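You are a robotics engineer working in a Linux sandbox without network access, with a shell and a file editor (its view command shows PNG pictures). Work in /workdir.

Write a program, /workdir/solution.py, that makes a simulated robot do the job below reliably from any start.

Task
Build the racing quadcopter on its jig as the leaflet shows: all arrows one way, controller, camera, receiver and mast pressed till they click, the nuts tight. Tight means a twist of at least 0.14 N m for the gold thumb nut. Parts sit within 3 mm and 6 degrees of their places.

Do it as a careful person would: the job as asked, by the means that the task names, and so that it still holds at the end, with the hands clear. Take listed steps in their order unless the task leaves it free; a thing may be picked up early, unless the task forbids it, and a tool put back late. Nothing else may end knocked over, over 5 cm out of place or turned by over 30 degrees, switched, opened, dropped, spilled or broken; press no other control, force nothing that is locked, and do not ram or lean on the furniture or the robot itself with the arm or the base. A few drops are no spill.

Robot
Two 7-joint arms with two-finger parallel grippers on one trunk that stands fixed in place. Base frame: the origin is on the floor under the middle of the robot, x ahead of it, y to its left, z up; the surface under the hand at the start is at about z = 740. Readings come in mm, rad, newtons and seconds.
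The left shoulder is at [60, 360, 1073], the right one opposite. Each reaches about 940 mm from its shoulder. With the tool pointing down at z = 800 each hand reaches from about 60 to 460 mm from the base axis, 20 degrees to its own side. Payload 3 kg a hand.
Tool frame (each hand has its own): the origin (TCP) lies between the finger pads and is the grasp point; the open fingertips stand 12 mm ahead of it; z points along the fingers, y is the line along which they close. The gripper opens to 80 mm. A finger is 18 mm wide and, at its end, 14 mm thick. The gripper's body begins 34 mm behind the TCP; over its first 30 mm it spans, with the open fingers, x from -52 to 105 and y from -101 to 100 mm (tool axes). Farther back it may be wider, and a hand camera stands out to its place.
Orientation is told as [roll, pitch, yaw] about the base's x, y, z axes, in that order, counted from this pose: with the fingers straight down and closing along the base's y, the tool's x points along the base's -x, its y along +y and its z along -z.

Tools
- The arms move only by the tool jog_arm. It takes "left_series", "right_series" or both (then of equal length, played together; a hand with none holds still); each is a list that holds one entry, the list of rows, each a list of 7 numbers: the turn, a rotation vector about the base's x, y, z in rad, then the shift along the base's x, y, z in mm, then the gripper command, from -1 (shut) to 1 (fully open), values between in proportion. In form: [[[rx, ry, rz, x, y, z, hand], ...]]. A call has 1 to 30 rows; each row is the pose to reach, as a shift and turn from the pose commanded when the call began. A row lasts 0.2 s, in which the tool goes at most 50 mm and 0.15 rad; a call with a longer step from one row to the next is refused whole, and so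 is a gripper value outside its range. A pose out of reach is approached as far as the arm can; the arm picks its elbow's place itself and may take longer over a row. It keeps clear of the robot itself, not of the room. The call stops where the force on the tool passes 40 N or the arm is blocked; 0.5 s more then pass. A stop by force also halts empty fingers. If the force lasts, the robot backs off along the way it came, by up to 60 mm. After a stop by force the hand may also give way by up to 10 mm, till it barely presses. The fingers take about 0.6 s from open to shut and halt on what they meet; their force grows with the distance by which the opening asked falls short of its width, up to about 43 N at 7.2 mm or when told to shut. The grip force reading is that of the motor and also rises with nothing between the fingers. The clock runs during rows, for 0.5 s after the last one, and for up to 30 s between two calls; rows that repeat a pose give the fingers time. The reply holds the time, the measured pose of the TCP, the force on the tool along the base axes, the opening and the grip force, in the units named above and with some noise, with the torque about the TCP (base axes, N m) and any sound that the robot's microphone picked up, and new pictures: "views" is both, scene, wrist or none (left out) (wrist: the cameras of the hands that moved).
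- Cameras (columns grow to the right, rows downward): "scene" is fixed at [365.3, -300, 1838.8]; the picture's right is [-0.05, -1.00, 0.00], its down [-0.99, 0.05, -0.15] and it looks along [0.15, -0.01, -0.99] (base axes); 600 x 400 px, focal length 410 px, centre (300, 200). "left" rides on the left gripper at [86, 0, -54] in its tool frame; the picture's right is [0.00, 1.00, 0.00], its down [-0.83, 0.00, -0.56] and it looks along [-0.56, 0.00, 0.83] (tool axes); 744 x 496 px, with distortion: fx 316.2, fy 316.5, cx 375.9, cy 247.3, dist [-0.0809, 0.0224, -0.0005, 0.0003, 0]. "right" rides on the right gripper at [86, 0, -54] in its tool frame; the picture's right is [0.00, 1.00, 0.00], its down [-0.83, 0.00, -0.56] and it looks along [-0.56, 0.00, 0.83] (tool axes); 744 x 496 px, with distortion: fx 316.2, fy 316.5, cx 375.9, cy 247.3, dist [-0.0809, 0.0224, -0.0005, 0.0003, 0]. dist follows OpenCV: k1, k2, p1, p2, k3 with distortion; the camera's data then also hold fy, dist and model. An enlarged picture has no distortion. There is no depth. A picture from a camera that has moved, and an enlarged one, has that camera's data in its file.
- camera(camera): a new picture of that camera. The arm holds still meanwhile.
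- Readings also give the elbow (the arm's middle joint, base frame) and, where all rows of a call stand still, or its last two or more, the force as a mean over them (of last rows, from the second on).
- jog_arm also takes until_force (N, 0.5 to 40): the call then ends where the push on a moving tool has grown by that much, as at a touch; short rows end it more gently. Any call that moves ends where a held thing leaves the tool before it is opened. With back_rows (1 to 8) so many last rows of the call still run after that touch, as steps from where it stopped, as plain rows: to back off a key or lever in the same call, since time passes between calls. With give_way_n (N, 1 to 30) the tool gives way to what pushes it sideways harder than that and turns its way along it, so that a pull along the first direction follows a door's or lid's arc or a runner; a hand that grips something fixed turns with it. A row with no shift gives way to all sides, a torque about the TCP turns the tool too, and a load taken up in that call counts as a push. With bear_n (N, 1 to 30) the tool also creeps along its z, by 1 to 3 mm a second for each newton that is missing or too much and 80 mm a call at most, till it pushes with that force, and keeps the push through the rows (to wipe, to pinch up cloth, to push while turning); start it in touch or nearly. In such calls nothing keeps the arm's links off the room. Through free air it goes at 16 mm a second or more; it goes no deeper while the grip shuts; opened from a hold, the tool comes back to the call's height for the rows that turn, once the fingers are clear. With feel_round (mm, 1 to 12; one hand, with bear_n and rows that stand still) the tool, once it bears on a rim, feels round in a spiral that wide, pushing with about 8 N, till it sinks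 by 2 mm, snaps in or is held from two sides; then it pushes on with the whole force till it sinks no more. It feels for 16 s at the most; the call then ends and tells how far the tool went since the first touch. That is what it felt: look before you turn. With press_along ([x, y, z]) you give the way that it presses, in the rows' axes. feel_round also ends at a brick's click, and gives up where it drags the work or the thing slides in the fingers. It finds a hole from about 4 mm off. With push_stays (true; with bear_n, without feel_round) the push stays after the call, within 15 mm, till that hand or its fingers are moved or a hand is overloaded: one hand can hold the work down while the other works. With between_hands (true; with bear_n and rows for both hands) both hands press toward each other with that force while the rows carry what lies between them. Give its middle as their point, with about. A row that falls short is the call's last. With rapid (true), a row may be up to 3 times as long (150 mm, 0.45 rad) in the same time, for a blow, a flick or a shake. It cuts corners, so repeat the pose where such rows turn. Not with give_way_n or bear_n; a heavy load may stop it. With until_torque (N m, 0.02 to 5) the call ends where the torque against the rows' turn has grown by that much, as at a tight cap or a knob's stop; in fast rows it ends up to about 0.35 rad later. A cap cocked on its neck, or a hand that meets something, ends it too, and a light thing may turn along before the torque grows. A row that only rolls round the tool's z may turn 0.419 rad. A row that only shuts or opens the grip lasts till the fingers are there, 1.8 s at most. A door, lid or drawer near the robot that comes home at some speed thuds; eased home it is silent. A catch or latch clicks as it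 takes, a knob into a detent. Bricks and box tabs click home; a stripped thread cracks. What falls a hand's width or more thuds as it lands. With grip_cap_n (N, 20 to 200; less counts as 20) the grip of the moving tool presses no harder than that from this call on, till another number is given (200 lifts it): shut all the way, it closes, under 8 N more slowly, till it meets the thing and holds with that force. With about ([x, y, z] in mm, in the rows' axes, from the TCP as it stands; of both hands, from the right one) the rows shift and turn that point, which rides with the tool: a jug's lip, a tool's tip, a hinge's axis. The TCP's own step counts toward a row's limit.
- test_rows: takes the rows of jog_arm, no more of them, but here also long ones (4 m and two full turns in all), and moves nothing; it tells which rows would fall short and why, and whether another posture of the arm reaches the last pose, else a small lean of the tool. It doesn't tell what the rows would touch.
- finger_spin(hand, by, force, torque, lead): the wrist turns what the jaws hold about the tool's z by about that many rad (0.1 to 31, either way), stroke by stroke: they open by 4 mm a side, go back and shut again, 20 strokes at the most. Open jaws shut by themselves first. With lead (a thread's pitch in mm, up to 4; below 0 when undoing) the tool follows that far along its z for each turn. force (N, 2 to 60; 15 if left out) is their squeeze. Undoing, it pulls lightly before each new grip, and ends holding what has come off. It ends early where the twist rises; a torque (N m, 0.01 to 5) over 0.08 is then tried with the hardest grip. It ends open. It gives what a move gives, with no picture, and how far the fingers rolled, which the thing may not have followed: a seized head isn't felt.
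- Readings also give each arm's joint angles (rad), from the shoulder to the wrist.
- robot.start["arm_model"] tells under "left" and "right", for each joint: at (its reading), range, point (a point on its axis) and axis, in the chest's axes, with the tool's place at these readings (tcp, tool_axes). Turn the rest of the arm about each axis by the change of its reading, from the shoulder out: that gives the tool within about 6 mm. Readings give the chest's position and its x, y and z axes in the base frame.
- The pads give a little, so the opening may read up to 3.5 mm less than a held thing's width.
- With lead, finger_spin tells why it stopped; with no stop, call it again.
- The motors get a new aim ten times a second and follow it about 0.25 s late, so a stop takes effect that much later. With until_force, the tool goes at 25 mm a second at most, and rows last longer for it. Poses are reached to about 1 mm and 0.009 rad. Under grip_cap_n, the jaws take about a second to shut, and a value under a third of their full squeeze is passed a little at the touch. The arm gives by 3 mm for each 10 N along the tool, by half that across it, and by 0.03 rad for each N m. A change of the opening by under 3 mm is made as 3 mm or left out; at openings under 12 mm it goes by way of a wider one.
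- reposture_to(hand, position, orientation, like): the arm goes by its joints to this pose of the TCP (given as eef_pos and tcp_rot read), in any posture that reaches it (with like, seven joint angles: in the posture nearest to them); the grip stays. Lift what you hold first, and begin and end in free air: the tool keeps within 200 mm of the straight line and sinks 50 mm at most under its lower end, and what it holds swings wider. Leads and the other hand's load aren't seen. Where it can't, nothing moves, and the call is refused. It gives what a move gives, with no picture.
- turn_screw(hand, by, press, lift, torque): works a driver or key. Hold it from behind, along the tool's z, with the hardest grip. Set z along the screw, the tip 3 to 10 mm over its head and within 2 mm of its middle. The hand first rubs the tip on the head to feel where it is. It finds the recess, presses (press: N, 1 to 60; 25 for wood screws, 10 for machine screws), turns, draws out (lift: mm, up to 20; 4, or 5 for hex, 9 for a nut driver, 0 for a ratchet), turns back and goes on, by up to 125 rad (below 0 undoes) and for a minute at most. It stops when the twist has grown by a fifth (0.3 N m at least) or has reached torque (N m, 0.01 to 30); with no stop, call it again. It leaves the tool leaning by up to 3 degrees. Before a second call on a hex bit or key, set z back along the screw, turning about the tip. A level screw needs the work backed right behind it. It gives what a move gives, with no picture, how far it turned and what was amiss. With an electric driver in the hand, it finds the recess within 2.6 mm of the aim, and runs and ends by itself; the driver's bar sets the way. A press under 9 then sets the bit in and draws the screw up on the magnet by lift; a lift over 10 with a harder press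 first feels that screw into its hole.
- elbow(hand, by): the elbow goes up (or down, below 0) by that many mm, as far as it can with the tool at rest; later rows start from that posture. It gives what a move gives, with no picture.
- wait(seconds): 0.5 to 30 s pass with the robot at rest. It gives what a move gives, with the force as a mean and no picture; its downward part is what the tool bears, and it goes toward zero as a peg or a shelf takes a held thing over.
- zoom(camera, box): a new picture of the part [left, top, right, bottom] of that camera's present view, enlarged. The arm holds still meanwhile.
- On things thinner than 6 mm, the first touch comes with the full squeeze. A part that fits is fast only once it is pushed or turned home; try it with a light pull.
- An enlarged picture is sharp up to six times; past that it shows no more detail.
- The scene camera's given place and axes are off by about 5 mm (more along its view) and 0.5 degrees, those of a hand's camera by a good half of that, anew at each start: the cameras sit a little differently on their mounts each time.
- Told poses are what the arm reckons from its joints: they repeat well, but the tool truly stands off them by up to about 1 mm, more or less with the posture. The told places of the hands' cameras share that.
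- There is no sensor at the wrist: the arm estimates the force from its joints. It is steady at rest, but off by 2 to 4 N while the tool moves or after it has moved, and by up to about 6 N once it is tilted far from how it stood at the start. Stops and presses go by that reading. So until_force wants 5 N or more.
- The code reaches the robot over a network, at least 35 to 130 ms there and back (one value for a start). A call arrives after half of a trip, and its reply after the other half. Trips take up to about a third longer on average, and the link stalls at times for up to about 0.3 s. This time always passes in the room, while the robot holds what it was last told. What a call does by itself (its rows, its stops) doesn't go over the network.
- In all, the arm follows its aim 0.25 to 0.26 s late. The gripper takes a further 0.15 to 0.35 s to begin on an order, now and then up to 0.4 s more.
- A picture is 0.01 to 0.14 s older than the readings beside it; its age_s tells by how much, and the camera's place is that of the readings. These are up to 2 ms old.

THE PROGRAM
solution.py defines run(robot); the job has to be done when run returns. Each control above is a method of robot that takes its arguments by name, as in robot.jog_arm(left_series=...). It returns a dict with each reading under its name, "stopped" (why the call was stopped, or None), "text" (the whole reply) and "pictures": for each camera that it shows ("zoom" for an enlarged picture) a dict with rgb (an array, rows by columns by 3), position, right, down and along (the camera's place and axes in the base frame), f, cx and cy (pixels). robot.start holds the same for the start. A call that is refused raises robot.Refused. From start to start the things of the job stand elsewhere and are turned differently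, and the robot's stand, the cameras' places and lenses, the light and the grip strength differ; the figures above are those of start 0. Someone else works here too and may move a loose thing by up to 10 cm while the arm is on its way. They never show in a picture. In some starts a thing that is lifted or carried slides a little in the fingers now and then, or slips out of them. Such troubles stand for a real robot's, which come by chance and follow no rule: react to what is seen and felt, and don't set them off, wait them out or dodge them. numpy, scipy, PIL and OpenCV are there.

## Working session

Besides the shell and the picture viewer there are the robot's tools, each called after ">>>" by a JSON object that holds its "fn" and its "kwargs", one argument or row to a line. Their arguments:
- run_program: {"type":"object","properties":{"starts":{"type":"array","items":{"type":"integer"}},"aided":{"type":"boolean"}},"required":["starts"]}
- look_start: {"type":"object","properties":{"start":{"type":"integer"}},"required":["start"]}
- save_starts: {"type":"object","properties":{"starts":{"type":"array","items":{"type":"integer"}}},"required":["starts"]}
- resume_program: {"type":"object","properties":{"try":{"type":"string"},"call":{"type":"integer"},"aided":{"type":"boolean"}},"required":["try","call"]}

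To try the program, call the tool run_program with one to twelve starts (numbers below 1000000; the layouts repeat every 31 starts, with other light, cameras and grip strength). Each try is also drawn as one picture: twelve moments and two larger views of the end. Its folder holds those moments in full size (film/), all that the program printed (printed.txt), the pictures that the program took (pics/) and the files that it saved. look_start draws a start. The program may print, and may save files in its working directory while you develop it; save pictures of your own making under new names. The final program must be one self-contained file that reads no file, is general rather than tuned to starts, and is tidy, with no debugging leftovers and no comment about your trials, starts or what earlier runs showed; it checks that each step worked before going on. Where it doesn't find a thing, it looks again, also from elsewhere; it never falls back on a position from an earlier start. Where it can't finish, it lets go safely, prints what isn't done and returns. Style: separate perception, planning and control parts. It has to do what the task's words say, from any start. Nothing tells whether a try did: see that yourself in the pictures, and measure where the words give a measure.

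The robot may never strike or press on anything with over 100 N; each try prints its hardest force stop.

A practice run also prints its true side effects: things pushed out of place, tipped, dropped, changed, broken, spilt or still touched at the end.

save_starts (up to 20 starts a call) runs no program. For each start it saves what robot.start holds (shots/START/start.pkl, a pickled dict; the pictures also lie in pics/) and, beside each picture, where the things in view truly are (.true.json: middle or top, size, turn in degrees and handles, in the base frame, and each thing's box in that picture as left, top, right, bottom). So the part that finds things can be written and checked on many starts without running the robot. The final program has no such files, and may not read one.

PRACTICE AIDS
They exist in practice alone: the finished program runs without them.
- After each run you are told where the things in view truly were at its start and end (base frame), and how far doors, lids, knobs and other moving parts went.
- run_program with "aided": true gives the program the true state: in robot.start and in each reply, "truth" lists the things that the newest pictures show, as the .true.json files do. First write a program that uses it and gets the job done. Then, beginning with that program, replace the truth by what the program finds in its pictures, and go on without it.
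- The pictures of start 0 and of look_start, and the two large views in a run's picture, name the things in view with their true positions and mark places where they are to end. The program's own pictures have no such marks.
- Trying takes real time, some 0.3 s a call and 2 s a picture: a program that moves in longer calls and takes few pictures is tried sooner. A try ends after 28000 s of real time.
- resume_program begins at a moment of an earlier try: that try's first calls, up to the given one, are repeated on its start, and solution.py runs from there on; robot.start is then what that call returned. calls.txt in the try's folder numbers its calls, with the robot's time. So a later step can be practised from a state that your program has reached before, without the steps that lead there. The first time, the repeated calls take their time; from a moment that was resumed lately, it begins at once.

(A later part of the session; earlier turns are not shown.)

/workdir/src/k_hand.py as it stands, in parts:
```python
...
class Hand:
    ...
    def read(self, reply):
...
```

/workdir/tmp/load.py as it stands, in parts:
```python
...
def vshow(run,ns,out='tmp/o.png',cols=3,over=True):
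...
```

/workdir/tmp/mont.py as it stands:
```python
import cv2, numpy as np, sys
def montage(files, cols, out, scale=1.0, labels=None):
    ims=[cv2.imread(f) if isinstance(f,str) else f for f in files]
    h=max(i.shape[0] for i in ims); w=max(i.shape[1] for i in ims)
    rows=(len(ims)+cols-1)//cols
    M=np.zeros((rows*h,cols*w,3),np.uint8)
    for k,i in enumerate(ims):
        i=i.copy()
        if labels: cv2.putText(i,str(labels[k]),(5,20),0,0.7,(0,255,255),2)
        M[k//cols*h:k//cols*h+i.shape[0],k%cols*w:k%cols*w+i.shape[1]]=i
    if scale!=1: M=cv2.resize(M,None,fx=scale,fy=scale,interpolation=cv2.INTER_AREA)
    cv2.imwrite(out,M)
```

```bash
cd /workdir; cat src/b_models.py src/c_world.py; cat src/h_route.py
```

```text
# =====================================================================================
# The kit. A part's frame has its origin on the underside, x along the arrow and z up.
# =====================================================================================

def arrow(x, length, z):
    half = [(x - length / 2, 0.13 * length), (x, 0.13 * length), (x, 0.35 * length), (x + length / 2, 0)]
    return at_height(mirrored(half), z)


def hole(x, y, radius, z):
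    return None, at_height(circle(x, y, radius), z)


def pin(x, y, radius, low, high, bevel, run=None):
    return lathe(x, y, (radius, low), (radius, high - (run or bevel)), (radius - bevel, high))


def four(x, y):
    return [(x, y), (x, -y), (-x, y), (-x, -y)]


def block(half_x, half_y, bevel, low, high):
    half = [(-half_x, half_y - bevel), (bevel - half_x, half_y), (half_x - bevel, half_y), (half_x, half_y - bevel)]
    return prism(mirrored(half), low, high)


def motor_arm(colour):
    """The origin is at the hole for the stud, and the motor lies along x."""
    return Shape([(colour, prism(mirrored([(-21, 5), (-8, 8.5), (84, 7.1)]), 0, 5)),
                  (colour, cylinder(96, 0, 15.5, 0, 5)), (colour, rounded_box(34, 60, -5.8, 5.8, 3, 10, 1.2)),
                  ("black", box(60, 83, -3.9, 3.9, 4, 6.6)), (None, cylinder(96, 0, 12, 5, 10)),
                  ("black", pin(96, 0, 13.9, 10, 24, 0.8)), (None, pin(96, 0, 2.5, 24, 34, 0.5))],
                 [hole(0, 0, 2.7, 5), hole(-15, 0, 1.75, 5)] + [hole(96 + x, y, 2.55, 24) for x, y in circle(0, 0, 8.5, 6)])


STUDS = four(40, 22)
POSTS = four(15.25, 15.25)
PLATE = prism(mirrored([(-75, 18), (-52, 29), (52, 29), (80, 14)]), 0, 3)
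BOARD = mirrored([(-20.5, 16.5), (-19.33, 19.33), (-16.5, 20.5), (16.5, 20.5), (19.33, 19.33), (20.5, 16.5)])
STUD_HOLES = [hole(x, y, 2.8, 3) for x, y in STUDS]

SHAPES = {
    "jig": Shape(
        [("wood", box(-124.3, 124.3, -106.3, 106.3, 0, 6)), (None, box(-71.75, 74.65, -19.8, 19.8, 6, 17.6)),
         (None, pin(-63, 0, 4.9, 17.6, 24.9, 0.8)), (None, pin(65.9, 0, 3, 17.6, 24.9, 0.8))]
        + [(None, cylinder(x, y, 11.75, 6, 20.6)) for x, y in four(107.5, 89.6)],
        [("orange", arrow(99.8, 35.8, 6))], spacing=2),
    "rack": Shape(
        [("wood", box(-130, 130, -57.5, 57.5, 0, 5))]
        + [("wood", box(-130, 130, y - 4, y + 4, 5, 15)) for y in (-39.5, 39.5)], spacing=3),
    "peg strip": Shape(
        [("wood", box(-80, 80, -16, 16, 0, 5.5))] + [(None, cylinder(x, 0, 2.2, 5.5, 16)) for x in (-60, -20, 20, 60)],
        spacing=2),
    "leaflet": Shape(
        [("white", np.array([(x, y, z) for y in (-210, 210) for x, z in ((0, 0), (131, 266.5), (132, 266), (1, 0))])),
         (None, np.array([(x, y, z) for y in (-209, 209) for x, z in ((2, 0), (62, 120), (165, 0))]))], spacing=5),
    "bottom plate": Shape(
        [("black", PLATE)] + [(None, pin(x, y, 2.5, 3, 52.4, 1, 1.2)) for x, y in STUDS]
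        + [(None, pin(x, y, 1.4, 3, 7.6, 0.5)) for x, y in four(29.39, 11.39)],
        [("orange", arrow(0, 32.2, 3.15)), hole(-63, 0, 5.25, 3), hole(66, 0, 3.25, 3)]),
    "orange arm": motor_arm("orange"),
    "white arm": motor_arm("white"),
    "deck plate": Shape(
        [("grey", PLATE)] + [(None, pin(x, y, 1.5, 3, 22.4, 0.6, 1.2)) for x, y in POSTS]
        + [(None, pin(x, 0, radius, 3, 8, 0.6)) for x, radius in ((-64, 2.5), (-53.5, 1.5), (56, 2.5), (66.5, 1.5))],
        [("orange", arrow(31, 14.1, 3.1)), ("black", at_height(mirrored([(-11.5, 11.5), (11.5, 11.5)]), 3.2))]
        + STUD_HOLES),
    "power board": Shape(
        [("blue", prism(BOARD, 0, 9)), ("black", rod((-25, -9, 4.5), (-25, 9, 4.5), 4.35))],
        [("white", arrow(0, 20.1, 9)), ("black", at_height([(-9, -15), (9, -15), (9, -19), (-9, -19)], 9))]
        + [hole(x, y, 1.9, 9) for x, y in POSTS]),
    "controller": Shape(
        [("red", prism(BOARD, 4.3, 10)), ("black", prism(BOARD, 0, 4.3))],
        [("white", arrow(0, 20.1, 10))] + [hole(x, y, 1.9, 10) for x, y in POSTS]),
    "receiver": Shape(
        [("green", rounded_box(-10.9, 10.9, -9.4, 9.4, 6.4, 16, 1.4)), ("green", block(10.7, 9.2, 0.8, 0, 6.4))]
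        + [("black", rod((-10.9, 5.2 * side, 11.7), (-26.8, 10.9 * side, 15.4), 1.3)) for side in (1, -1)]),
    "camera": Shape(
        [("yellow", rounded_box(-11, 11, -9.5, 9.5, 5.5, 24, 2.1)), ("yellow", block(10.9, 9.4, 1.2, 0, 5.5)),
         ("black", apply(shift(0, 0, 14.5) @ turn(0, np.pi / 2, 0), pin(0, 0, 6.9, 11, 20, 1)))]),
    "standoff": Shape([("purple", cylinder(0, 0, 6, 0, 30))], [hole(0, 0, 2.9, 30)]),
    "top plate": Shape(
        [("black", PLATE), (None, pin(0, 0, 4, 3, 12.2, 1))], [("orange", arrow(64, 22.2, 3.1))] + STUD_HOLES),
    "nut": Shape([("yellow", cylinder(0, 0, 10.1, 2.1, 12)), (None, cylinder(0, 0, 7.2, 0, 2.1))], [hole(0, 0, 2.7, 12)]),
    "mast": Shape(
        [("white", lathe(0, 0, (19, 36), (19, 41), (18.6, 42.5), (17.5, 43.6), (16, 44))),
         ("black", cylinder(0, 0, 14, 0, 9.5)), ("black", cylinder(0, 0, 8.6, 9.5, 12.2)),
         ("black", cylinder(0, 0, 4, 12.2, 36))]),
}

ROUND = ("standoff", "nut", "mast")
SIDES = [(0, 1, 0), (0, -1, 0)]
FALLEN = {  # the directions, in a part's frame, that can point down when it does not stand upright
    "bottom plate": [(0, 0, 1), (0, 1, 0.09), (0, -1, 0.09)], "deck plate": [(0, 0.25, 1), (0, -0.25, 1)],
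    "top plate": [(0, 0.2, 1), (0, -0.2, 1)], "orange arm": [(-0.07, 1, 0.08), (-0.07, -1, 0.08)],
    "white arm": [(-0.07, 1, 0.08), (-0.07, -1, 0.08)], "power board": [(0, 0, 1), (1, 0, 0)] + SIDES,
    "controller": [(0, 0, 1), (1, 0, 0), (-1, 0, 0)] + SIDES, "receiver": SIDES + [(0, 0, 1), (1, 0, 0)],
    "camera": SIDES + [(0, 0, 1), (-1, 0, 0)], "standoff": [(0, 1, 0)], "nut": [(0, 0, 1), (0, 1, 0)],
    "mast": [(0, 1, -0.14), (0, 0, 1)]}


@functools.cache
def rests(kind):
    """The poses in which a thing can lie on a level top, its middle over the origin; upright comes first."""
    shape, poses = SHAPES[kind], []
    for down in unit(np.array([-UP] + FALLEN.get(kind, []), float)):
        axis = np.cross(down, -UP)
        pose = turn(*(unit(axis) if axis.any() else np.array([1.0, 0, 0])) * np.arccos(-down[2]))
        middle = apply(pose, shape.middle)
        poses.append(shift(-middle[0], -middle[1], -lowest(shape, pose)) @ pose)
    return poses


def rest_of(kind, pose):
    """The number of the rest that this pose is nearest to."""
    if kind in ROUND:
        return int(np.argmin([abs(rest[2, 2] - pose[2, 2]) for rest in rests(kind)]))
    return int(np.argmax([rest[2, :3] @ pose[2, :3] for rest in rests(kind)]))


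TOOL_DOWN = np.diag([-1.0, 1.0, -1.0, 1.0])
FULLY_OPEN = 80.0


def finger_solids(width):
    """The two fingers, that far apart, in the tool's frame: pads, tips and their slanted stems."""
    side = [(-8.55, -5.3), (8.55, -5.3), (8.55, 9.85), (6.2, 12), (-6.2, 12), (-8.55, 9.85)]
    stem = [(8.55, 8.1, -5.3), (8.55, 15.6, -5.3), (10.6, 25.05, -22.5), (10.6, 17.4, -22.5)]
    finger = [np.array([(x, y, z) for x, z in side for y in faces]) for faces in ((-0.1, 9.45), (9.45, 14.3))]
    finger.append(np.array([(sign * x, y, z) for sign in (1, -1) for x, y, z in stem]))
    return [apply(turn(z=angle) @ shift(y=width / 2), solid) for angle in (0, np.pi) for solid in finger]


def palm_solids(width):
    """The rest of the hand: the fingers' roots, the body, the box and the camera on it, and the flange."""
    roots = [apply(turn(z=angle) @ shift(y=width / 2), box(-10.6, 10.6, 11, 26, -34, -22.5)) for angle in (0, np.pi)]
    body = np.vstack([box(-21, 21, -101, 101, -36, -34), box(-32, 32, -104, 104, -100, -60)])
    return roots + [body, box(-53, -26, -16, 16, -84, -46), box(26, 106, -22, 22, -85, -58),
                    box(72, 106, -16, 16, -60, -43), cylinder(0, 0, 48, -160, -88)]


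@functools.lru_cache(maxsize=8)
def hand_shape(width):
    return Shape([(None, solid) for solid in finger_solids(width) + palm_solids(width)[:3]], spacing=50)


# A seat: where a part belongs in the jig's frame, how far above that its holes meet the pins, and how it is made fast.
Seat = namedtuple("Seat", "kind pose entry fastening", defaults=[None])
ARM_SEATS = [Seat("orange arm" if x > 0 else "white arm", flat(x, y, 21, np.arctan2(np.sign(y), np.sign(x))), 49.4)
             for x, y in STUDS]
SEATS = ([Seat("bottom plate", shift(z=18), 7)] + ARM_SEATS
         + [Seat("deck plate", shift(z=26), 44.4), Seat("power board", shift(z=30), 18.4),
            Seat("controller", shift(z=39.1), 9.3, "click"), Seat("receiver", shift(-59, 0, 29), 5, "click"),
            Seat("camera", shift(61, 0, 29), 5, "click")]
         + [Seat("standoff", shift(x, y, 29), 41.4) for x, y in STUDS] + [Seat("top plate", shift(z=59), 11.4)]
         + [Seat("nut", shift(x, y, 62), 8.4, "thread") for x, y in STUDS] + [Seat("mast", shift(z=62), 9.2, "click")])
KIT = Counter(seat.kind for seat in SEATS)

# A pinch: a point between two faces, the line across them (None if the part is round there), their distance,
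# how far past the point the fingertips should and must reach, and a cost. Those under 1 are firm enough for fitting.
# In a skew pinch the pads do not lie flat on faces, so the part may turn between them.
Pinch = namedtuple("Pinch", "point axis width sink least cost skew", defaults=[False])
ALONG, ACROSS = (1, 0, 0), (0, 1, 0)


def edge_pinches(*places):
    return [Pinch((x, 0, 1.5), ACROSS, 58, 4, 0.8, abs(x) / 40) for x in places]


ARM_PINCHES = [Pinch((x, 0, 2.5), ACROSS, width, 4, 1, cost) for x, width, cost in
               ((46, 15.4, 0), (30, 15.8, 0.5), (62, 14.9, 0.6))] + [Pinch((96, 0, 17), None, 27.8, 5, 2, 2)]
BOARD_PINCHES = [Pinch((0, 0, 5), ACROSS, 41, 4, 1, 0), Pinch((0, 0, 5), (0, 0, 1), 10, 5, 1, 2)] + [
    Pinch((0, 0, 5), (1, y, 0), 54.7, 4, 1, 3) for y in (1, -1)]
PINCHES = {
    "bottom plate": edge_pinches(0, 9, -9) + [Pinch((x, 0, 42), ACROSS, 49, 6, 2, 2) for x in (40, -40)]
    + [Pinch((x, y, 40), None, 5, 6, 3, 4) for x, y in STUDS],
    "deck plate": edge_pinches(0, 10, -10, 25, -25) + [Pinch((0, 0, 14), (1, y, 0), 46.1, 5, 2, 3) for y in (1, -1)]
    + [Pinch((0, y, 14), ALONG, 33.5, 5, 2, 2.5) for y in (15.25, -15.25)]
    + [Pinch((x, 0, 14), ACROSS, 33.5, 5, 2, 2.5) for x in (15.25, -15.25)],
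    "top plate": edge_pinches(0, 12, -12, 25, -25, 38, -38) + [Pinch((0, 0, 8), None, 8, 4, 2, 2.5)],
    "orange arm": ARM_PINCHES, "white arm": ARM_PINCHES,
    "power board": BOARD_PINCHES + [Pinch((-4.4, 0, 4.5), ALONG, 49.9, 4, 2, 1.5)],
    "controller": BOARD_PINCHES + [Pinch((0, 0, 5), ALONG, 41, 4, 1, 0.2)],
    "receiver": [Pinch((0, 0, 9), ACROSS, 18.8, 5, 2, 0), Pinch((0, 0, 8), (0, 0, 1), 16, 5, 2, 1)],
    "camera": [Pinch((0, 0, 14.5), ACROSS, 19, 5, 2, 0), Pinch((4.5, 0, 14.5), ALONG, 31, 8, 3, 1),
               Pinch((0, 0, 12), (0, 0, 1), 24, 6, 2, 1)],
    "standoff": [Pinch((0, 0, 24), None, 12, 5, 2.5, 0), Pinch((0, 0, 6), None, 12, 5, 2.5, 1),
                 Pinch((0, 0, 15), (0, 0, 1), 30, 5, 2.5, 1)],
    "nut": [Pinch((0, 0, 7), None, 20.2, 4.5, 2, 0), Pinch((0, 0, 6), (0, 0, 1), 12, 5, 2.5, 1)],
    "mast": [Pinch((0, 0, 38.5), None, 38, 6, 2.5, 0), Pinch((0, 0, 5), None, 28, 5, 2.5, 1.5),
             Pinch((0, 0, 22), (0, 0, 1), 44, 5, 2.5, 2)],
}
# =====================================================================================
# The world: what stands where, and how high the hand has to be to clear it
# =====================================================================================

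TIGHT, WIDE, ROOMY = 1.2, 4.0, 12.0  # sideways margins: for the fingers, for the rest of the hand, and on the way
Load = namedtuple("Load", "thing hold pinch")  # a part in the hand, its pose in the tool's frame, and where it is held


def looked_up(first, heights, places, pitch=1.0):
    """The heights of a grid with an empty border, at these places."""
    rows, columns = (np.clip(places[..., k] / pitch - first[k] + 0.5, 0, heights.shape[k] - 1).astype(np.intp)
                     for k in (0, 1))
    return heights[rows, columns]


class Thing:
    """Something on the table; doubt is how far off (mm) its pose may be."""

    def __init__(self, kind, pose, doubt):
        self.kind, self.shape, self.seat = kind, SHAPES[kind], None
        self.put(pose, doubt)

    def put(self, pose, doubt):
        self.pose, self.doubt, self.reliefs = pose, doubt, {}
        self.middle, corners = apply(pose, self.shape.middle), apply(pose, self.shape.corners)
        self.low, self.high = corners.min(0), corners.max(0)
        self.bounds = np.array([self.low - [doubt + 1, doubt + 1, 1e3], self.high + [doubt + 1, doubt + 1, 30]])

    @property
    def body(self):
        return self.shape, self.pose

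    def heights(self, places, margin):
        """How high the thing reaches within that margin of each place; 0 where it is farther off."""
        if not self.reliefs:
            first, top, _, _ = self.shape.relief(self.pose)
            self.reliefs[0] = first, np.maximum(top, 0)
        grow = round(margin + self.doubt) if margin else 0
        if grow not in self.reliefs:
            first, top = self.reliefs[0]
            disc = cv2.getStructuringElement(cv2.MORPH_ELLIPSE, (2 * grow + 1,) * 2)
            self.reliefs[grow] = first - grow, cv2.dilate(np.pad(top, grow), disc)
        return looked_up(*self.reliefs[grow], places)

    def reaches_over(self, other):
        return other.heights(apply(self.pose, part_points(self.kind)), 0).astype(bool).mean() > 0.05

    def lies_on(self, other):
        if (self.low[:2] > other.high[:2]).any() or (self.high[:2] < other.low[:2]).any():
            return False
        first, _, owner, foot = self.shape.relief(self.pose)
        below = other.heights(np.argwhere(owner >= 0) + first, 0)
        gaps = (foot[owner >= 0] - below)[below > 0]
        return len(gaps) > 8 and np.median(gaps) > -2.5


class World:
    def __init__(self, level):
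        self.level, self.things, self.walls, self.jig = level, [], [], None
        self.hints, self.misses, self.random = [], Counter(), np.random.default_rng(0)
        self.clutter = np.zeros(2), np.zeros((1, 1), np.float32), 1.0

    def loose(self, *kinds):
        return [thing for thing in self.things if thing.kind in (kinds or KIT) and not thing.seat]

    def fixed(self):
        return [thing for thing in self.things if thing.kind not in KIT or thing.seat]

    def others(self, *left_out):
        return [thing for thing in self.things if thing not in left_out]

    def missing(self, kind):
        return KIT[kind] - sum(thing.kind == kind for thing in self.things)

    def in_work_area(self, place):
        x, y, _ = place - self.jig.middle
        return -450 < x < 420 and abs(y) < 560 and all(place @ out < distance for out, distance in self.walls)

    def occupant(self, seat):
        return next((thing for thing in self.things if thing.seat is seat), None)

    def open_seats(self, *kinds):
        return [seat for seat in SEATS if seat.kind in (kinds or KIT) and not self.occupant(seat)]

    def finished_build(self):
        return [Thing(seat.kind, self.jig.pose @ seat.pose, 0.0) for seat in SEATS]

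    def to_come(self, seat):
        """The parts that will be built in between now and this seat's turn."""
        earlier = itertools.takewhile(lambda pair: pair[0] is not seat, zip(SEATS, self.finished_build))
        return [thing for other, thing in earlier if not self.occupant(other)]

    def heights(self, places, margin, things):
        """How high the table, the walls or these things reach within that margin of each place."""
        heights = np.full(places.shape[:-1], self.level, np.float32)
        low, high = places.min(-2), places.max(-2)
        bounds = np.array([thing.bounds for thing in things]).reshape(-1, 2, 3)[..., :places.shape[-1]]
        nears = ((bounds[:, 0] - margin < high[..., None, :]) & (bounds[:, 1] + margin > low[..., None, :])).all(-1).T
        for thing, near in itertools.compress(zip(things, nears), nears.any(tuple(range(1, nears.ndim)))):
            heights[near] = np.maximum(heights[near], thing.heights(places[..., :2][near], margin))
        for (x, y, _), distance in self.walls:
            if np.maximum(low[..., :2] * (x, y), high[..., :2] * (x, y)).sum(-1).max() > distance - margin:
                heights[x * places[..., 0] + y * places[..., 1] > distance - margin] = 1e4
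        return heights

    def rise(self, points, margin, things):
        """How far each set of points has to go up to be over all that is within the margin; far below zero, a bound."""
        return np.maximum((self.heights(points, margin, things) - points[..., 2]).max(-1), -30)

    def clutter_at(self, places):
        """How high something that is no known thing may reach at each place."""
        first, heights, pitch = self.clutter
        return self.level + looked_up(first, heights, places, pitch)


def skin_of(solids, spacing):
    """Points over the outside of these solids."""
    points = np.vstack([solid.skin(spacing) for solid in solids])
    return points[np.min([solid.gaps(points) for solid in solids], axis=0) > -1]


@functools.cache
def part_points(kind):
    return skin_of(SHAPES[kind].solids, 3.5)


PAD = box(-9, 9, 0, 14.3, -5.3, 12)
FINGER_POINTS = skin_of([Solid(corners) for corners in (PAD, finger_solids(0)[2], palm_solids(0)[0])], 2.6)
PALM_POINTS = skin_of([Solid(corners) for corners in palm_solids(0)[2:]], 8.0)
PALM_POINTS = PALM_POINTS[(PALM_POINTS[:, 2] > -99) | (norm(PALM_POINTS[:, :2]) > 45)]


def finger_points(width):
    one = FINGER_POINTS + [0, width / 2, 0]
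    return np.vstack([one, one * [-1, -1, 1]])


def finger_rise(world, poses, width, things, margin=TIGHT):
    return world.rise(placed(poses, finger_points(width)), margin, things) + 0.3


def palm_rise(world, poses, things, margin=WIDE):
    return world.rise(placed(poses, PALM_POINTS), margin, things) + 2.5


def hand_rise(world, poses, width, things, margin=TIGHT):
    return np.maximum(finger_rise(world, poses, width, things, margin), palm_rise(world, poses, things))
# =====================================================================================
# Planning, part 2: routes through free air
# =====================================================================================

STRIDE, SWING = 46.0, 0.14  # the longest step and turn of one row
SNUG = 2.5  # the sideways margin that will do near the two ends of a route
SWIVELS = (0.0, -0.3, 0.3, -0.65, 0.65)
PARKS = {"left": shift(360, 520, 1000) @ TOOL_DOWN, "right": shift(380, -380, 990) @ TOOL_DOWN}
HAND_CORNERS = np.array([(0, 0, 12), (0, 104, -60), (0, -104, -60), (106, 0, -60), (0, 0, -250)])
Stop = namedtuple("Stop", "pose joints")


def leg(start, end):
    """Rows that lead straight from one pose to another, and start and end gently."""
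    step = step_between(start, end)
    length = max(norm(step[:3]) / STRIDE, norm(step[3:]) / SWING, 0.01)
    strides = np.array([0.45] + [1.0] * max(0, int(np.ceil(length - 0.9))) + [0.45] * int(length > 0.45))
    return [moved(start, share * step) for share in np.cumsum(strides) / strides.sum()]


def subdivided(start, end):
    step = step_between(start, end)
    count = int(max(norm(step[:3]) / 49.5, norm(step[3:]) / 0.148)) + 1
    return [moved(start, step * k / count) for k in range(1, count + 1)]


class Planner:
    """Plans for one arm, while the other one is parked."""

    def __init__(self, world, arm, other):
        self.world, self.arm, self.beside = world, arm, other.balls(other.posture(PARKS[other.side])[None])[0]

    def arm_clear(self, postures, sway=0.0):
        """For each posture, whether the arm keeps off the other arm, the walls and all things, if its elbow sways so far."""
        middles, radii = self.arm.balls(postures), BALL_RADII + sway * BALL_SWAYS
        gaps = norm(middles[:, :, None] - self.beside) - radii[:, None] - BALL_RADII
        points = (middles[:, :, None] + radii[:, None, None] * BALL)[:, :-3].reshape(len(postures), -1, 3)
        return (gaps.min((1, 2)) > 43 + sway) & (self.world.rise(points, WIDE, self.world.things) < -WIDE)

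    def stances(self, *poses):
        """The postures at the first pose from which the arm gets to all the others as well."""
        for swivel in SWIVELS if max(map(self.arm.stretch, poses)) < WRIST_REACH else ():
            postures = []
            for pose in poses:
                joints = self.arm.track(postures[-1], pose) if postures else self.arm.posture(pose, swivel)
                if joints is None or self.arm.slack(joints) < 0.12:
                    break
                postures.append(joints)
            else:
                if self.arm_clear(np.array(postures), 8.0).all():
                    yield postures[0]

    def reaches(self, *poses):
        return next(self.stances(*poses), None) is not None

    def headroom(self, poses, width, load, margin=ROOMY):
        """How far the hand, with its load, has to go up at each pose to pass over everything."""
        poses, things = np.array(poses), self.world.others(load and load.thing)
        points = [finger_points(width)[::3], PALM_POINTS[::2]]
        points += [apply(load.hold, part_points(load.thing.kind))] if load else []
        points = placed(poses, np.vstack(points))
        rise = self.world.rise(points, margin, things) + margin
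        if margin < ROOMY:
            return rise
        clutter = (self.world.clutter_at(points) - points[..., 2]).max(1)
        return np.maximum(rise, np.minimum(clutter, 60 + self.world.level - poses[:, 2, 3]))

    def stops_from(self, pose, joints):
        """This stop and others, above it and on the way to where the hand can turn freely."""
        inward = (self.arm.shoulder - pose[:3, 3])[:2]
        to_hub = inward + [450, -170 * np.sign(self.arm.shoulder[1])]
        stops, offsets = [Stop(pose, joints)], [(0, 0), 0.4 * to_hub, to_hub] + [0.16 * inward] * int(norm(inward) > 650)
        for offset, height in list(itertools.product(offsets, (0, 45, 120, 220)))[1:]:
            there = shift(*offset, height) @ pose
            posture = self.arm.track(joints, there) if there[2, 3] < self.world.level + 380 else None
            stops += [Stop(there, posture)] if posture is not None and self.arm.slack(posture) > 0.06 else []
        return stops

    def hazard(self, first, last, ends, width, load):
        """The price (s) of the risk in going from one stop to another by the joints; infinite if the way is blocked.

        An arm that starts too near to something may still move away from it.
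        """
        corners = placed(self.arm.forward(np.linspace(first.joints, last.joints, 9))[0], HAND_CORNERS)
        postures = np.linspace(first.joints, last.joints, 8 + int(norm(np.diff(corners, axis=0)).max(1).sum() / 10))
        poses = self.arm.forward(postures)[0]
        line = np.linspace(first.pose, last.pose, len(poses))[:, :3, 3]
        if norm(poses[:, :3, 3] - line).max() > 150 or poses[:, 2, 3].min() < line[:, 2].min() - 35:
            return np.inf
        arm_clear, hand_clear = self.arm_clear(postures[::-2])[::-1], self.headroom(poses, width, load, SNUG) < -2
        if not (arm_clear[0 if arm_clear[0] else 3:].all() and hand_clear[0 if hand_clear[0] else 3:].all()):
            return np.inf
        corners = placed(poses, HAND_CORNERS[:4])
        far = poses[np.min([norm((corners - apply(end, HAND_CORNERS[:4]))[..., :2]).max(1) for end in ends], axis=0) > 45]
        if not len(far) or self.headroom(far, width, load).max() < 0:
            return 0.0
        return 12.0 if self.headroom(far, width, load, WIDE).max() < 0 else np.inf

    def quickest(self, stops, width, load):
        """The quickest safe way from the first of these stops to the last, by any of the others; or None."""
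        postures, checked = np.array([stop.joints for stop in stops]), set()
        times = 1.0 + 1.3 * np.abs(postures[:, None] - postures).max(-1)
        times[:, ~self.arm_clear(postures) | (self.headroom([stop.pose for stop in stops], width, load, SNUG) > -2)] = np.inf
        while True:
            before, path = dijkstra(times, indices=0, return_predecessors=True)[1], [len(stops) - 1]
            while path[0] > 0:
                path.insert(0, before[path[0]])
            if path[0] < 0:
                return None
            step = next((step for step in zip(path, path[1:]) if step not in checked), None)
            if step is None:
                return [stops[index] for index in path[1:]]
            times[step] += self.hazard(stops[step[0]], stops[step[1]], (stops[0].pose, stops[-1].pose), width, load)
            checked.add(step)

    def route(self, start, joints, poses, width, load):
        """The stops on the way to the first of the poses, in a stance that suits them all; or None."""
        tracked = self.arm.track(joints, start)
        outward = self.stops_from(start, joints if tracked is None or np.abs(tracked - joints).max() > 0.3 else tracked)
        stances = sorted(self.stances(*poses), key=lambda last: 4 * abs(last[2]) + np.abs(last - joints).max())
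        ways = (self.quickest(outward + self.stops_from(poses[0], last)[::-1], width, load) for last in stances[:3])
        return next(filter(None, ways), None)

    def viewpoint(self, pose):
        """The pose, a little way back from this one, from which the open hand's camera looks at what it is to take."""
        for back in (pose @ shift(z=-50), raised(pose, 50)):
            rise = self.headroom([back], FULLY_OPEN, None, WIDE)[0] + 4
            if rise < 45:
                return raised(back, max(0, rise))
        return None

    def hover(self, pose, width, load, least=10.0):
        """The pose straight above this one from which the hand can set off."""
        for height in np.arange(least, 130, 8):
            if self.headroom([raised(pose, height)], width, load, SNUG + 0.5)[0] < -3:
                return raised(pose, height)
        return raised(pose, 130)
```

```bash
cd /workdir; ls runs | grep ^027; cat tmp/lg.sh; cat tmp/wl.py; cat tmp/d3.py; for s in 112 114 115; do echo == $s; tail -8 runs/027_start$s/log.txt | cut -c1-170; done
```

```text
027_start111
027_start112
027_start113
027_start114
027_start115
027_start116
027_start117
027_start118
027_start119
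027_start120
027_start121
027_start122
#!/bin/sh
# tmp/lg.sh RUN [from] [to]: condensed log
awk -v a=${2:-0} -v b=${3:-99999} '/^ *view/{v=$2; next} {t=$1+0; if(t>=a&&t<=b){ if(v!=""){printf "(v%s) ",v; v=""}; print}}' /workdir/runs/$1/log.txt | grep -v " found \|  colours" | sed 's/  */ /g; s/\[ /[/g' | cut -c1-${W:-170}
"""wl(run,view) -> mock Job with the world saved at that view"""
import sys; A=sys.argv[1:]; sys.argv=sys.argv[:1]; __name__='x'
exec(open('/workdir/tmp/mock.py').read())
def wl(run,n):
    J=setup(int(run.split('start')[1])%31); v,w0,d=vload(run,n); w=J.world
    w.things=w0.things; w.jig=w.things[0]; w.level,w.walls=w0.level,w0.walls; w.clutter=pickle.load(open(f'runs/{run}/world.pkl','rb'))['clutter']
    for t in w.things:
        if t.seat: t.seat=min([s for s in SEATS if s.kind==t.kind],key=lambda s:norm((w.jig.pose@s.pose-t.pose)[:3,3]))
    return J,w,v,d
import sys; A=sys.argv[1:]; sys.argv=sys.argv[:1]; __name__='x'
exec(open('/workdir/tmp/mock.py').read())
J=setup(int(A[0])); w=J.world; T=J.tactics
th=min(w.loose(),key=lambda t:norm(t.middle[:2]-[float(A[1]),float(A[2])])); print(th.kind,th.middle,'awkward',T.awkward(th))
for side,g in list(T.all_grasps(th,w.others(th)))[:30]:
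    p=T.planners[side]; vp=p.viewpoint(g.pose); hv=p.hover(g.pose,80,None)
    print(side,g.pinch.point,round(np.arcsin(g.pose[2,0])/DEG),round(heading_of(g.pose)/DEG),round(p.arm.stretch(g.pose)),'roomy',g.roomy,'reach',p.reaches(g.pose),'vp',vp is not None and p.reaches(vp),'hover',round((hv-g.pose)[2,3]),p.reaches(hv),'take',T.can_take(side,g),'rel',bool(T.first_release(th,g)), 'route', vp is not None and bool(p.route(PARKS[side],p.arm.posture(PARKS[side]),[vp,g.pose],80,None)))
print('pinch blockers',T.pinch_blockers(th),'stroke blockers',T.stroke_blockers(th))
for side,g in list(T.all_grasps(th,w.others(th)))[:3]:
    p=T.planners[side]
    for s in SWIVELS:
        q=p.arm.posture(g.pose,s)
        if q is None: print(s,None); continue
        m=p.arm.balls(q[None]); pts=(m[:, :, None] + BALL_RADII[:, None, None] * BALL)[0,:-3]
        print(s,q,round(p.arm.slack(q),2),[round(float(w.rise(x,ROOMY,w.things))) for x in pts])
print(p.arm.limits.T)
== 112
 213.5 blocked orange arm [ 677. -283.  762.] None
 213.5 tidy orange arm [ 677. -283.  762.]
 213.5 blocked orange arm [ 677. -283.  762.] None
 213.5 tidy orange arm [ 677. -283.  762.]
 213.5 blocked orange arm [ 677. -283.  762.] None
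 213.5 tidy orange arm [ 677. -283.  762.]
 213.5 blocked orange arm [ 677. -283.  762.] None
 213.5 blocked orange arm [ 677. -283.  762.] None
== 114
 341.7 blocked white arm [ 566. -168.  750.] []
 341.7 tidy white arm [ 566. -168.  750.]
 341.7 blocked white arm [ 566. -168.  750.] []
 341.7 tidy white arm [ 566. -168.  750.]
 341.7 blocked white arm [ 566. -168.  750.] []
 341.7 tidy white arm [ 566. -168.  750.]
 341.7 blocked white arm [ 566. -168.  750.] []
 341.7 blocked white arm [ 566. -168.  750.] []
== 115
 495.2 blocked power board [ 668. -377.  750.] []
 495.2 tidy power board [ 668. -377.  750.]
 495.2 blocked power board [ 668. -377.  750.] []
 495.2 tidy power board [ 668. -377.  750.]
 495.2 blocked power board [ 668. -377.  750.] []
 495.2 tidy power board [ 668. -377.  750.]
 495.2 blocked power board [ 668. -377.  750.] []
 495.2 blocked power board [ 668. -377.  750.] []
```

```bash
cd /workdir; for s in 112 114 115 116 117 120 121 122; do echo == $s; grep -n "inject\|dropped" runs/027_start$s/log.txt | tail -2 | cut -c1-120; ls runs/027_start$s/v*.pkl | tail -1; done; ls runs/027_start112; cat tmp/vs.py
```

```text
== 112
112: 202.9 inject orange arm [ 701. -260.  867.]
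113: 202.9 dropped orange arm [ 701. -260.  867.]
runs/027_start112/v033.pkl
== 114
169: 326.0 inject white arm [ 578. -156.  845.]
170: 326.0 dropped white arm [ 578. -156.  845.]
runs/027_start114/v048.pkl
== 115
248: 486.2 inject power board [ 667. -380.  827.]
249: 486.2 dropped power board [ 667. -380.  827.]
runs/027_start115/v067.pkl
== 116
259: 555.9 inject controller [ 650. -220.  811.]
260: 555.9 dropped controller [ 650. -220.  811.]
runs/027_start116/v099.pkl
== 117
297: 625.1 inject receiver [ 775. -274.  857.]
298: 625.1 dropped receiver [ 775. -274.  857.]
runs/027_start117/v081.pkl
== 120
364: 762.0 inject standoff [555. -84. 845.]
365: 762.0 dropped standoff [555. -84. 845.]
runs/027_start120/v094.pkl
== 121
611:1263.5 inject nut [613. -68. 834.]
612:1263.5 dropped nut [613. -68. 834.]
runs/027_start121/v166.pkl
== 122
465: 968.9 inject nut [ 681. -102.  936.]
466: 968.9 dropped nut [ 681. -102.  936.]
runs/027_start122/v120.pkl
calls.txt
calls_log.txt
film
film.png
log.txt
pics
printed.txt
solution.py
v001.pkl
v002.pkl
v003.pkl
v004.pkl
v005.pkl
v006.pkl
v007.pkl
v008.pkl
v009.pkl
v010.pkl
v011.pkl
v012.pkl
v013.pkl
v014.pkl
v015.pkl
v016.pkl
v017.pkl
v018.pkl
v019.pkl
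v020.pkl
v021.pkl
v022.pkl
v023.pkl
v024.pkl
v025.pkl
v026.pkl
v027.pkl
v028.pkl
v029.pkl
v030.pkl
v031.pkl
v032.pkl
v033.pkl
world.pkl
exec(open('/workdir/tmp/load.py').read())
a=[x for x in sys.argv[1:] if x!='-n']; vshow(a[0],[int(x) for x in a[1:]],cols=2 if len(a)-1 in(2,4) else 3,over='-n' not in sys.argv)
```

```bash
cd /workdir; cat tmp/load.py | cut -c1-220; cat > tmp/mv.py <<'E'
"""mv.py RUN:N ... montage of views from several runs"""
exec(open('/workdir/tmp/load.py').read())
ims=[]
for a in sys.argv[1:]:
    r,n=a.split(':'); vshow(r,[int(n)],cols=1,over=True); im=cv2.imread('/workdir/tmp/o.png'); im=cv2.resize(im,(744,496)); cv2.putText(im,a,(10,480),0,0.7,(0,0,255),2); ims.append(im)
while len(ims)%2: ims.append(ims[0]*0)
cv2.imwrite('/workdir/tmp/o.png',np.vstack([np.hstack(ims[i:i+2]) for i in range(0,len(ims),2)]))
E
export OMP_NUM_THREADS=1; python3 tmp/mv.py 027_start112:33 027_start114:48 027_start115:67 027_start117:81 027_start121:166 027_start122:120
```

```text
import sys,pickle,glob,json,time,os
sys.path[:0]=['/workdir/tmp','/workdir']
log=lambda *a:None
for f_ in sorted(glob.glob('/workdir/src/[a-y]_*.py')): exec(compile(open(f_).read(),f_,'exec'))
from mont import montage
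np.set_printoptions(suppress=True,precision=2,linewidth=170)
def campose(p):
    T=np.eye(4); R=np.array([p['right'],p['down'],p['along']]).T; u,_,v=np.linalg.svd(R); T[:3,:3]=u@v; T[:3,3]=p['position']; return T
def draw(view,items,most=1500,gamma=.7,scale=1):
    im=(255*(view.rgb[:,:,::-1]/255.)**gamma).astype('u1').copy()
    if scale!=1: im=cv2.resize(im,None,fx=scale,fy=scale,interpolation=cv2.INTER_CUBIC)
    for sh,T in items:
        for p in outline(sh,T,view,most)[1]: cv2.circle(im,tuple((((p+.5)*scale-.5)*16).astype(int)),11,(0,255,0),-1,cv2.LINE_AA,4)
    return im
NAMES={'bottom plate':'bottom plate','orange motor arm':'orange arm','white motor arm':'white arm','grey deck plate':'deck plate','blue power board':'power board','purple standoff':'standoff','top plate':'top plate','red
def truepose(t):
    k=NAMES[t['name']]; return k,shift(*t['centre'])@turn(0,0,t['yaw']*DEG)@(turn(np.pi/2,0,0) if k=='camera' and t['tilt']>80 else np.eye(4))@shift(*-SHAPES[k].middle)
def vload(run,n):
    d=pickle.load(open(f'/workdir/runs/{run}/v{n:03d}.pkl','rb')); pic=dict(d['pic'],rgb=cv2.imdecode(d['rgb'],1))
    v=View(pic,d['camera'],[(hand_shape(round(d['width'])),d['tool'])],d['neutral'])
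    w=World(d['level']); w.walls=d['walls']
    for k,p,db,s in d['things']:
        t=Thing(k,p,db); t.seat=s or None; w.things.append(t)
    if w.things: w.jig=w.things[0]
    return v,w,d
def vshow(run,ns,out='tmp/o.png',cols=3,over=True):
    ims=[]
    for n in ns:
        v,w,d=vload(run,n); it=[(t.shape,d['tool']@d['load'][1] if d['load'] and False else t.pose) for t in w.things]
        if d['load']: it.append((SHAPES[d['load'][0]],d['tool']@d['load'][1]))
        im=draw(v,it if over else [],400); im=cv2.resize(im,(620,414),interpolation=cv2.INTER_AREA); cv2.putText(im,str(n),(5,20),0,.7,(0,255,255),2); ims.append(im)
    while len(ims)%cols and len(ims)>cols: ims.append(ims[0]*0)
    cv2.imwrite('/workdir/'+out,np.vstack([np.hstack(ims[i:i+cols]) for i in range(0,len(ims),cols)]))
```

View /workdir/tmp/o.png

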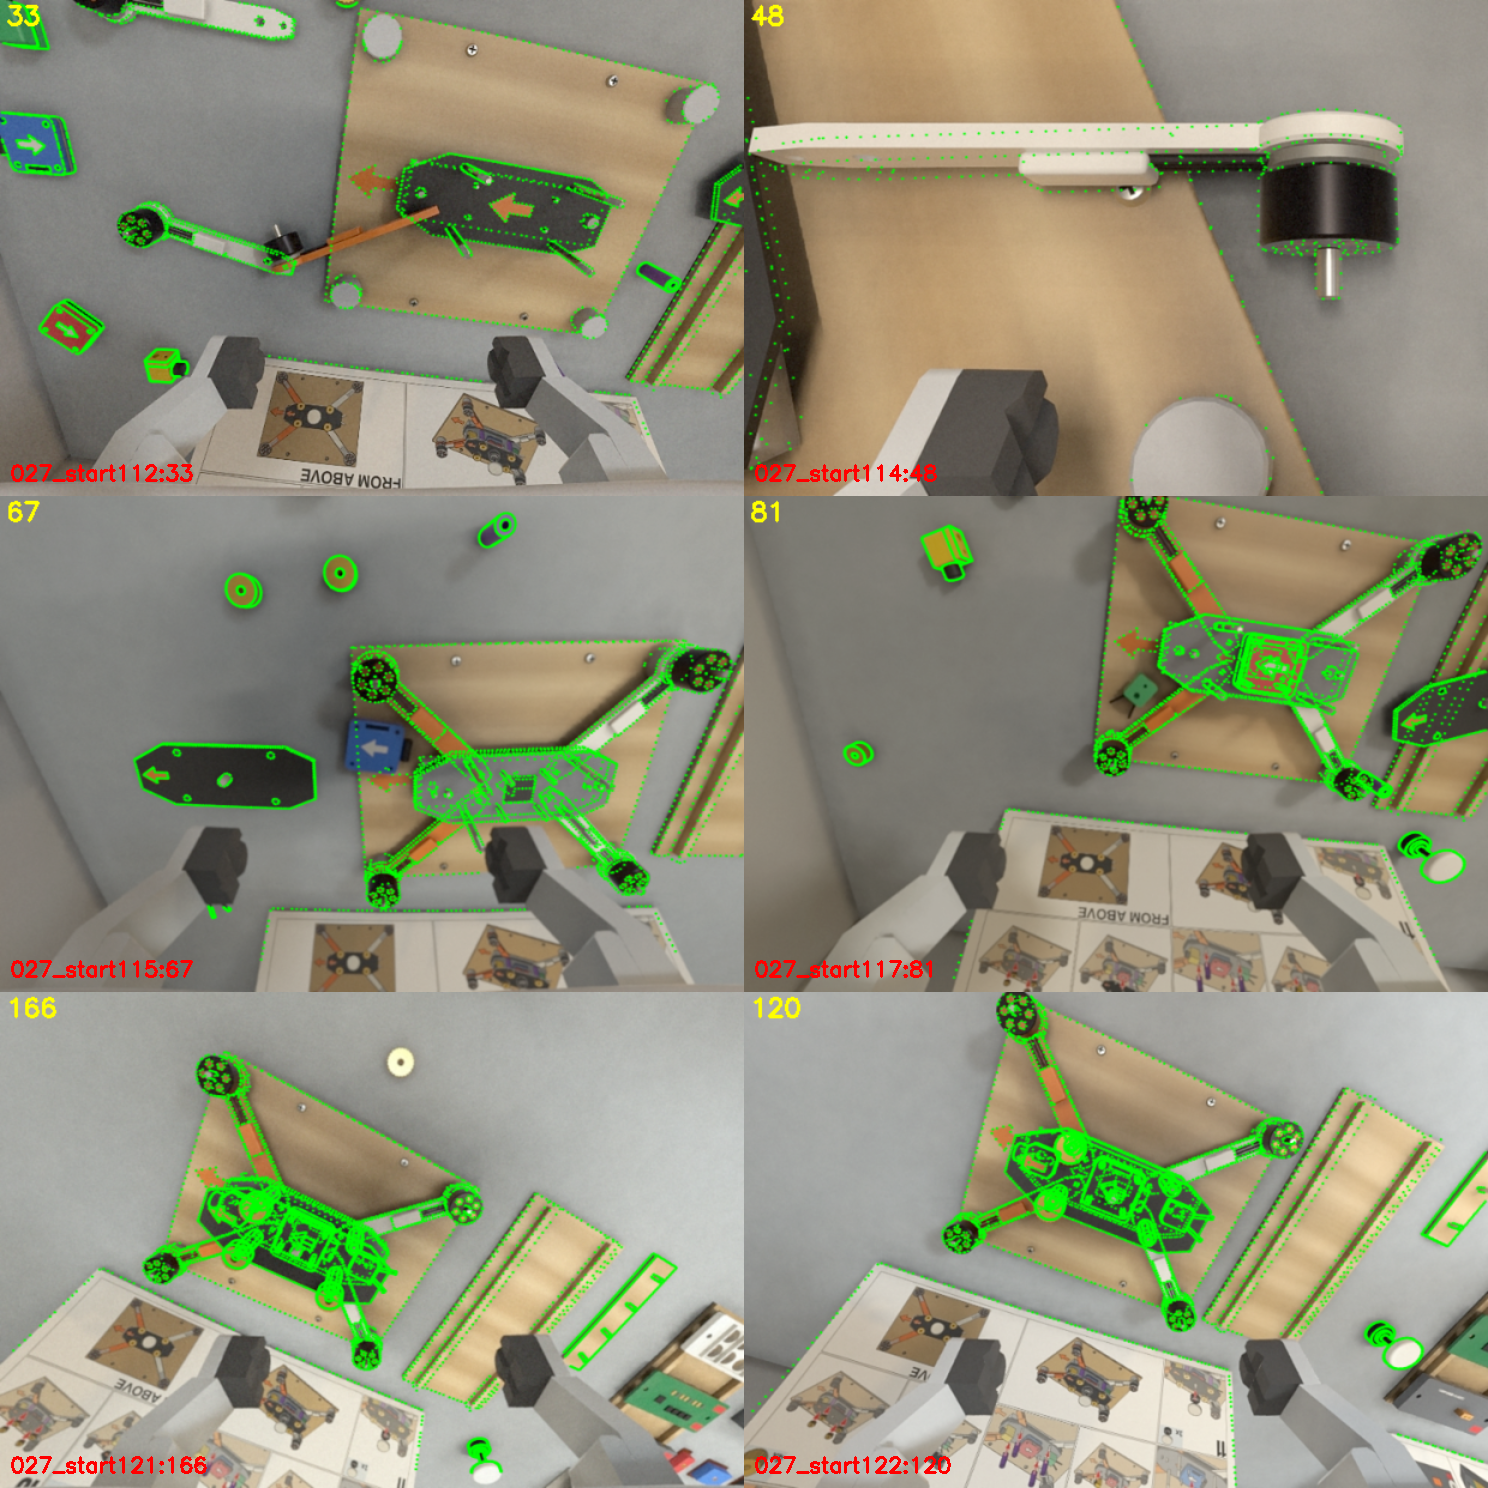

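```bash
cd /workdir; tmp/lg.sh 027_start121 1255 | head -30; tail -2 runs/027_start121/printed.txt; echo; tmp/lg.sh 027_start122 965 | head -12; echo;  tmp/lg.sh 027_start114 325 | head -12; grep -a "found" runs/027_start121/log.txt | tail -3 | cut -c1-150; grep -a "found" runs/027_start122/log.txt | tail -3| cut -c1-150
```

```text
(v162) 1256.5 gripped 18.7 20.2
(v163) 1258.5 held nut 0.7 [-0.59 0.02 -0.08 -0.1 -0.42 0. ] 0.7 [-2.19 0.01 0.82 -0.18 -1.37 -0.07]
1263.5 inject nut [613. -68. 834.]
1263.5 dropped nut [613. -68. 834.]
1263.5 find again nut [613. -68. 740.]
(v166) 1272.1 stock gone [] missing ['nut']
1272.1 tidy nut [682. -163. 796.]
1272.1 blocked nut [682. -163. 796.] []
1272.1 tidy nut [682. -163. 796.]
1272.1 blocked nut [682. -163. 796.] []
1272.1 tidy nut [682. -163. 796.]
1272.1 blocked nut [682. -163. 796.] []
1272.1 tidy nut [682. -163. 796.]
1272.1 blocked nut [682. -163. 796.] []
1272.1 tidy nut [682. -163. 796.]
1272.1 blocked nut [682. -163. 796.] []
1272.1 tidy nut [682. -163. 796.]
1272.1 blocked nut [682. -163. 796.] []
1272.1 tidy nut [682. -163. 796.]
1272.1 blocked nut [682. -163. 796.] []
1272.1 tidy nut [682. -163. 796.]
1272.1 blocked nut [682. -163. 796.] []
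1272.1 tidy nut [682. -163. 796.]
1272.1 blocked nut [682. -163. 796.] []
1272.1 tidy nut [682. -163. 796.]
1272.1 blocked nut [682. -163. 796.] []
1272.1 tidy nut [682. -163. 796.]
1272.1 blocked nut [682. -163. 796.] []
1272.1 tidy nut [682. -163. 796.]
1272.1 blocked nut [682. -163. 796.] []
1264 dropped nut [613. -68. 834.]
Stopped: the nut cannot be reached. Not fitted: nut, mast.

(v117) 968.9 inject nut [681. -102. 936.]
 968.9 dropped nut [681. -102. 936.]
 968.9 find again nut [681. -102. 739.]
(v120) 977.2 stock gone [] missing ['nut']
 977.2 tidy nut [682. -163. 786.]
 977.2 blocked nut [682. -163. 786.] []
 977.2 tidy nut [682. -163. 786.]
 977.2 blocked nut [682. -163. 786.] []
 977.2 tidy nut [682. -163. 786.]
 977.2 blocked nut [682. -163. 786.] []
 977.2 tidy nut [682. -163. 786.]
 977.2 blocked nut [682. -163. 786.] []

(v44) 326.0 inject white arm [578. -156. 845.]
 326.0 dropped white arm [578. -156. 845.]
 326.0 find again white arm [578. -156. 740.]
(v47) 334.8 stock gone [] missing ['white arm']
(v48) 341.7 close white arm 0.7 0.44 94.5
 341.7 inspect white arm 0.7 [-0.23 -1.34 4.33 -2.74 -6.23 0.71]
 341.7 tidy white arm [566. -168. 750.]
 341.7 blocked white arm [566. -168. 750.] []
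 341.7 tidy white arm [566. -168. 750.]
 341.7 blocked white arm [566. -168. 750.] []
 341.7 tidy white arm [566. -168. 750.]
 341.7 blocked white arm [566. -168. 750.] []
1100.1 found nut [ 634. -172.  810.] 0.85 6
1173.9 found nut [ 653. -229.  752.] 0.84 0
1272.1 found nut [ 682. -163.  796.] 0.65 3
 277.2 found orange arm [ 374. -134.  756.] 0.8 0
 839.3 found top plate [343. 239. 748.] 0.86 2
 977.2 found nut [ 682. -163.  786.] 0.55 7
```

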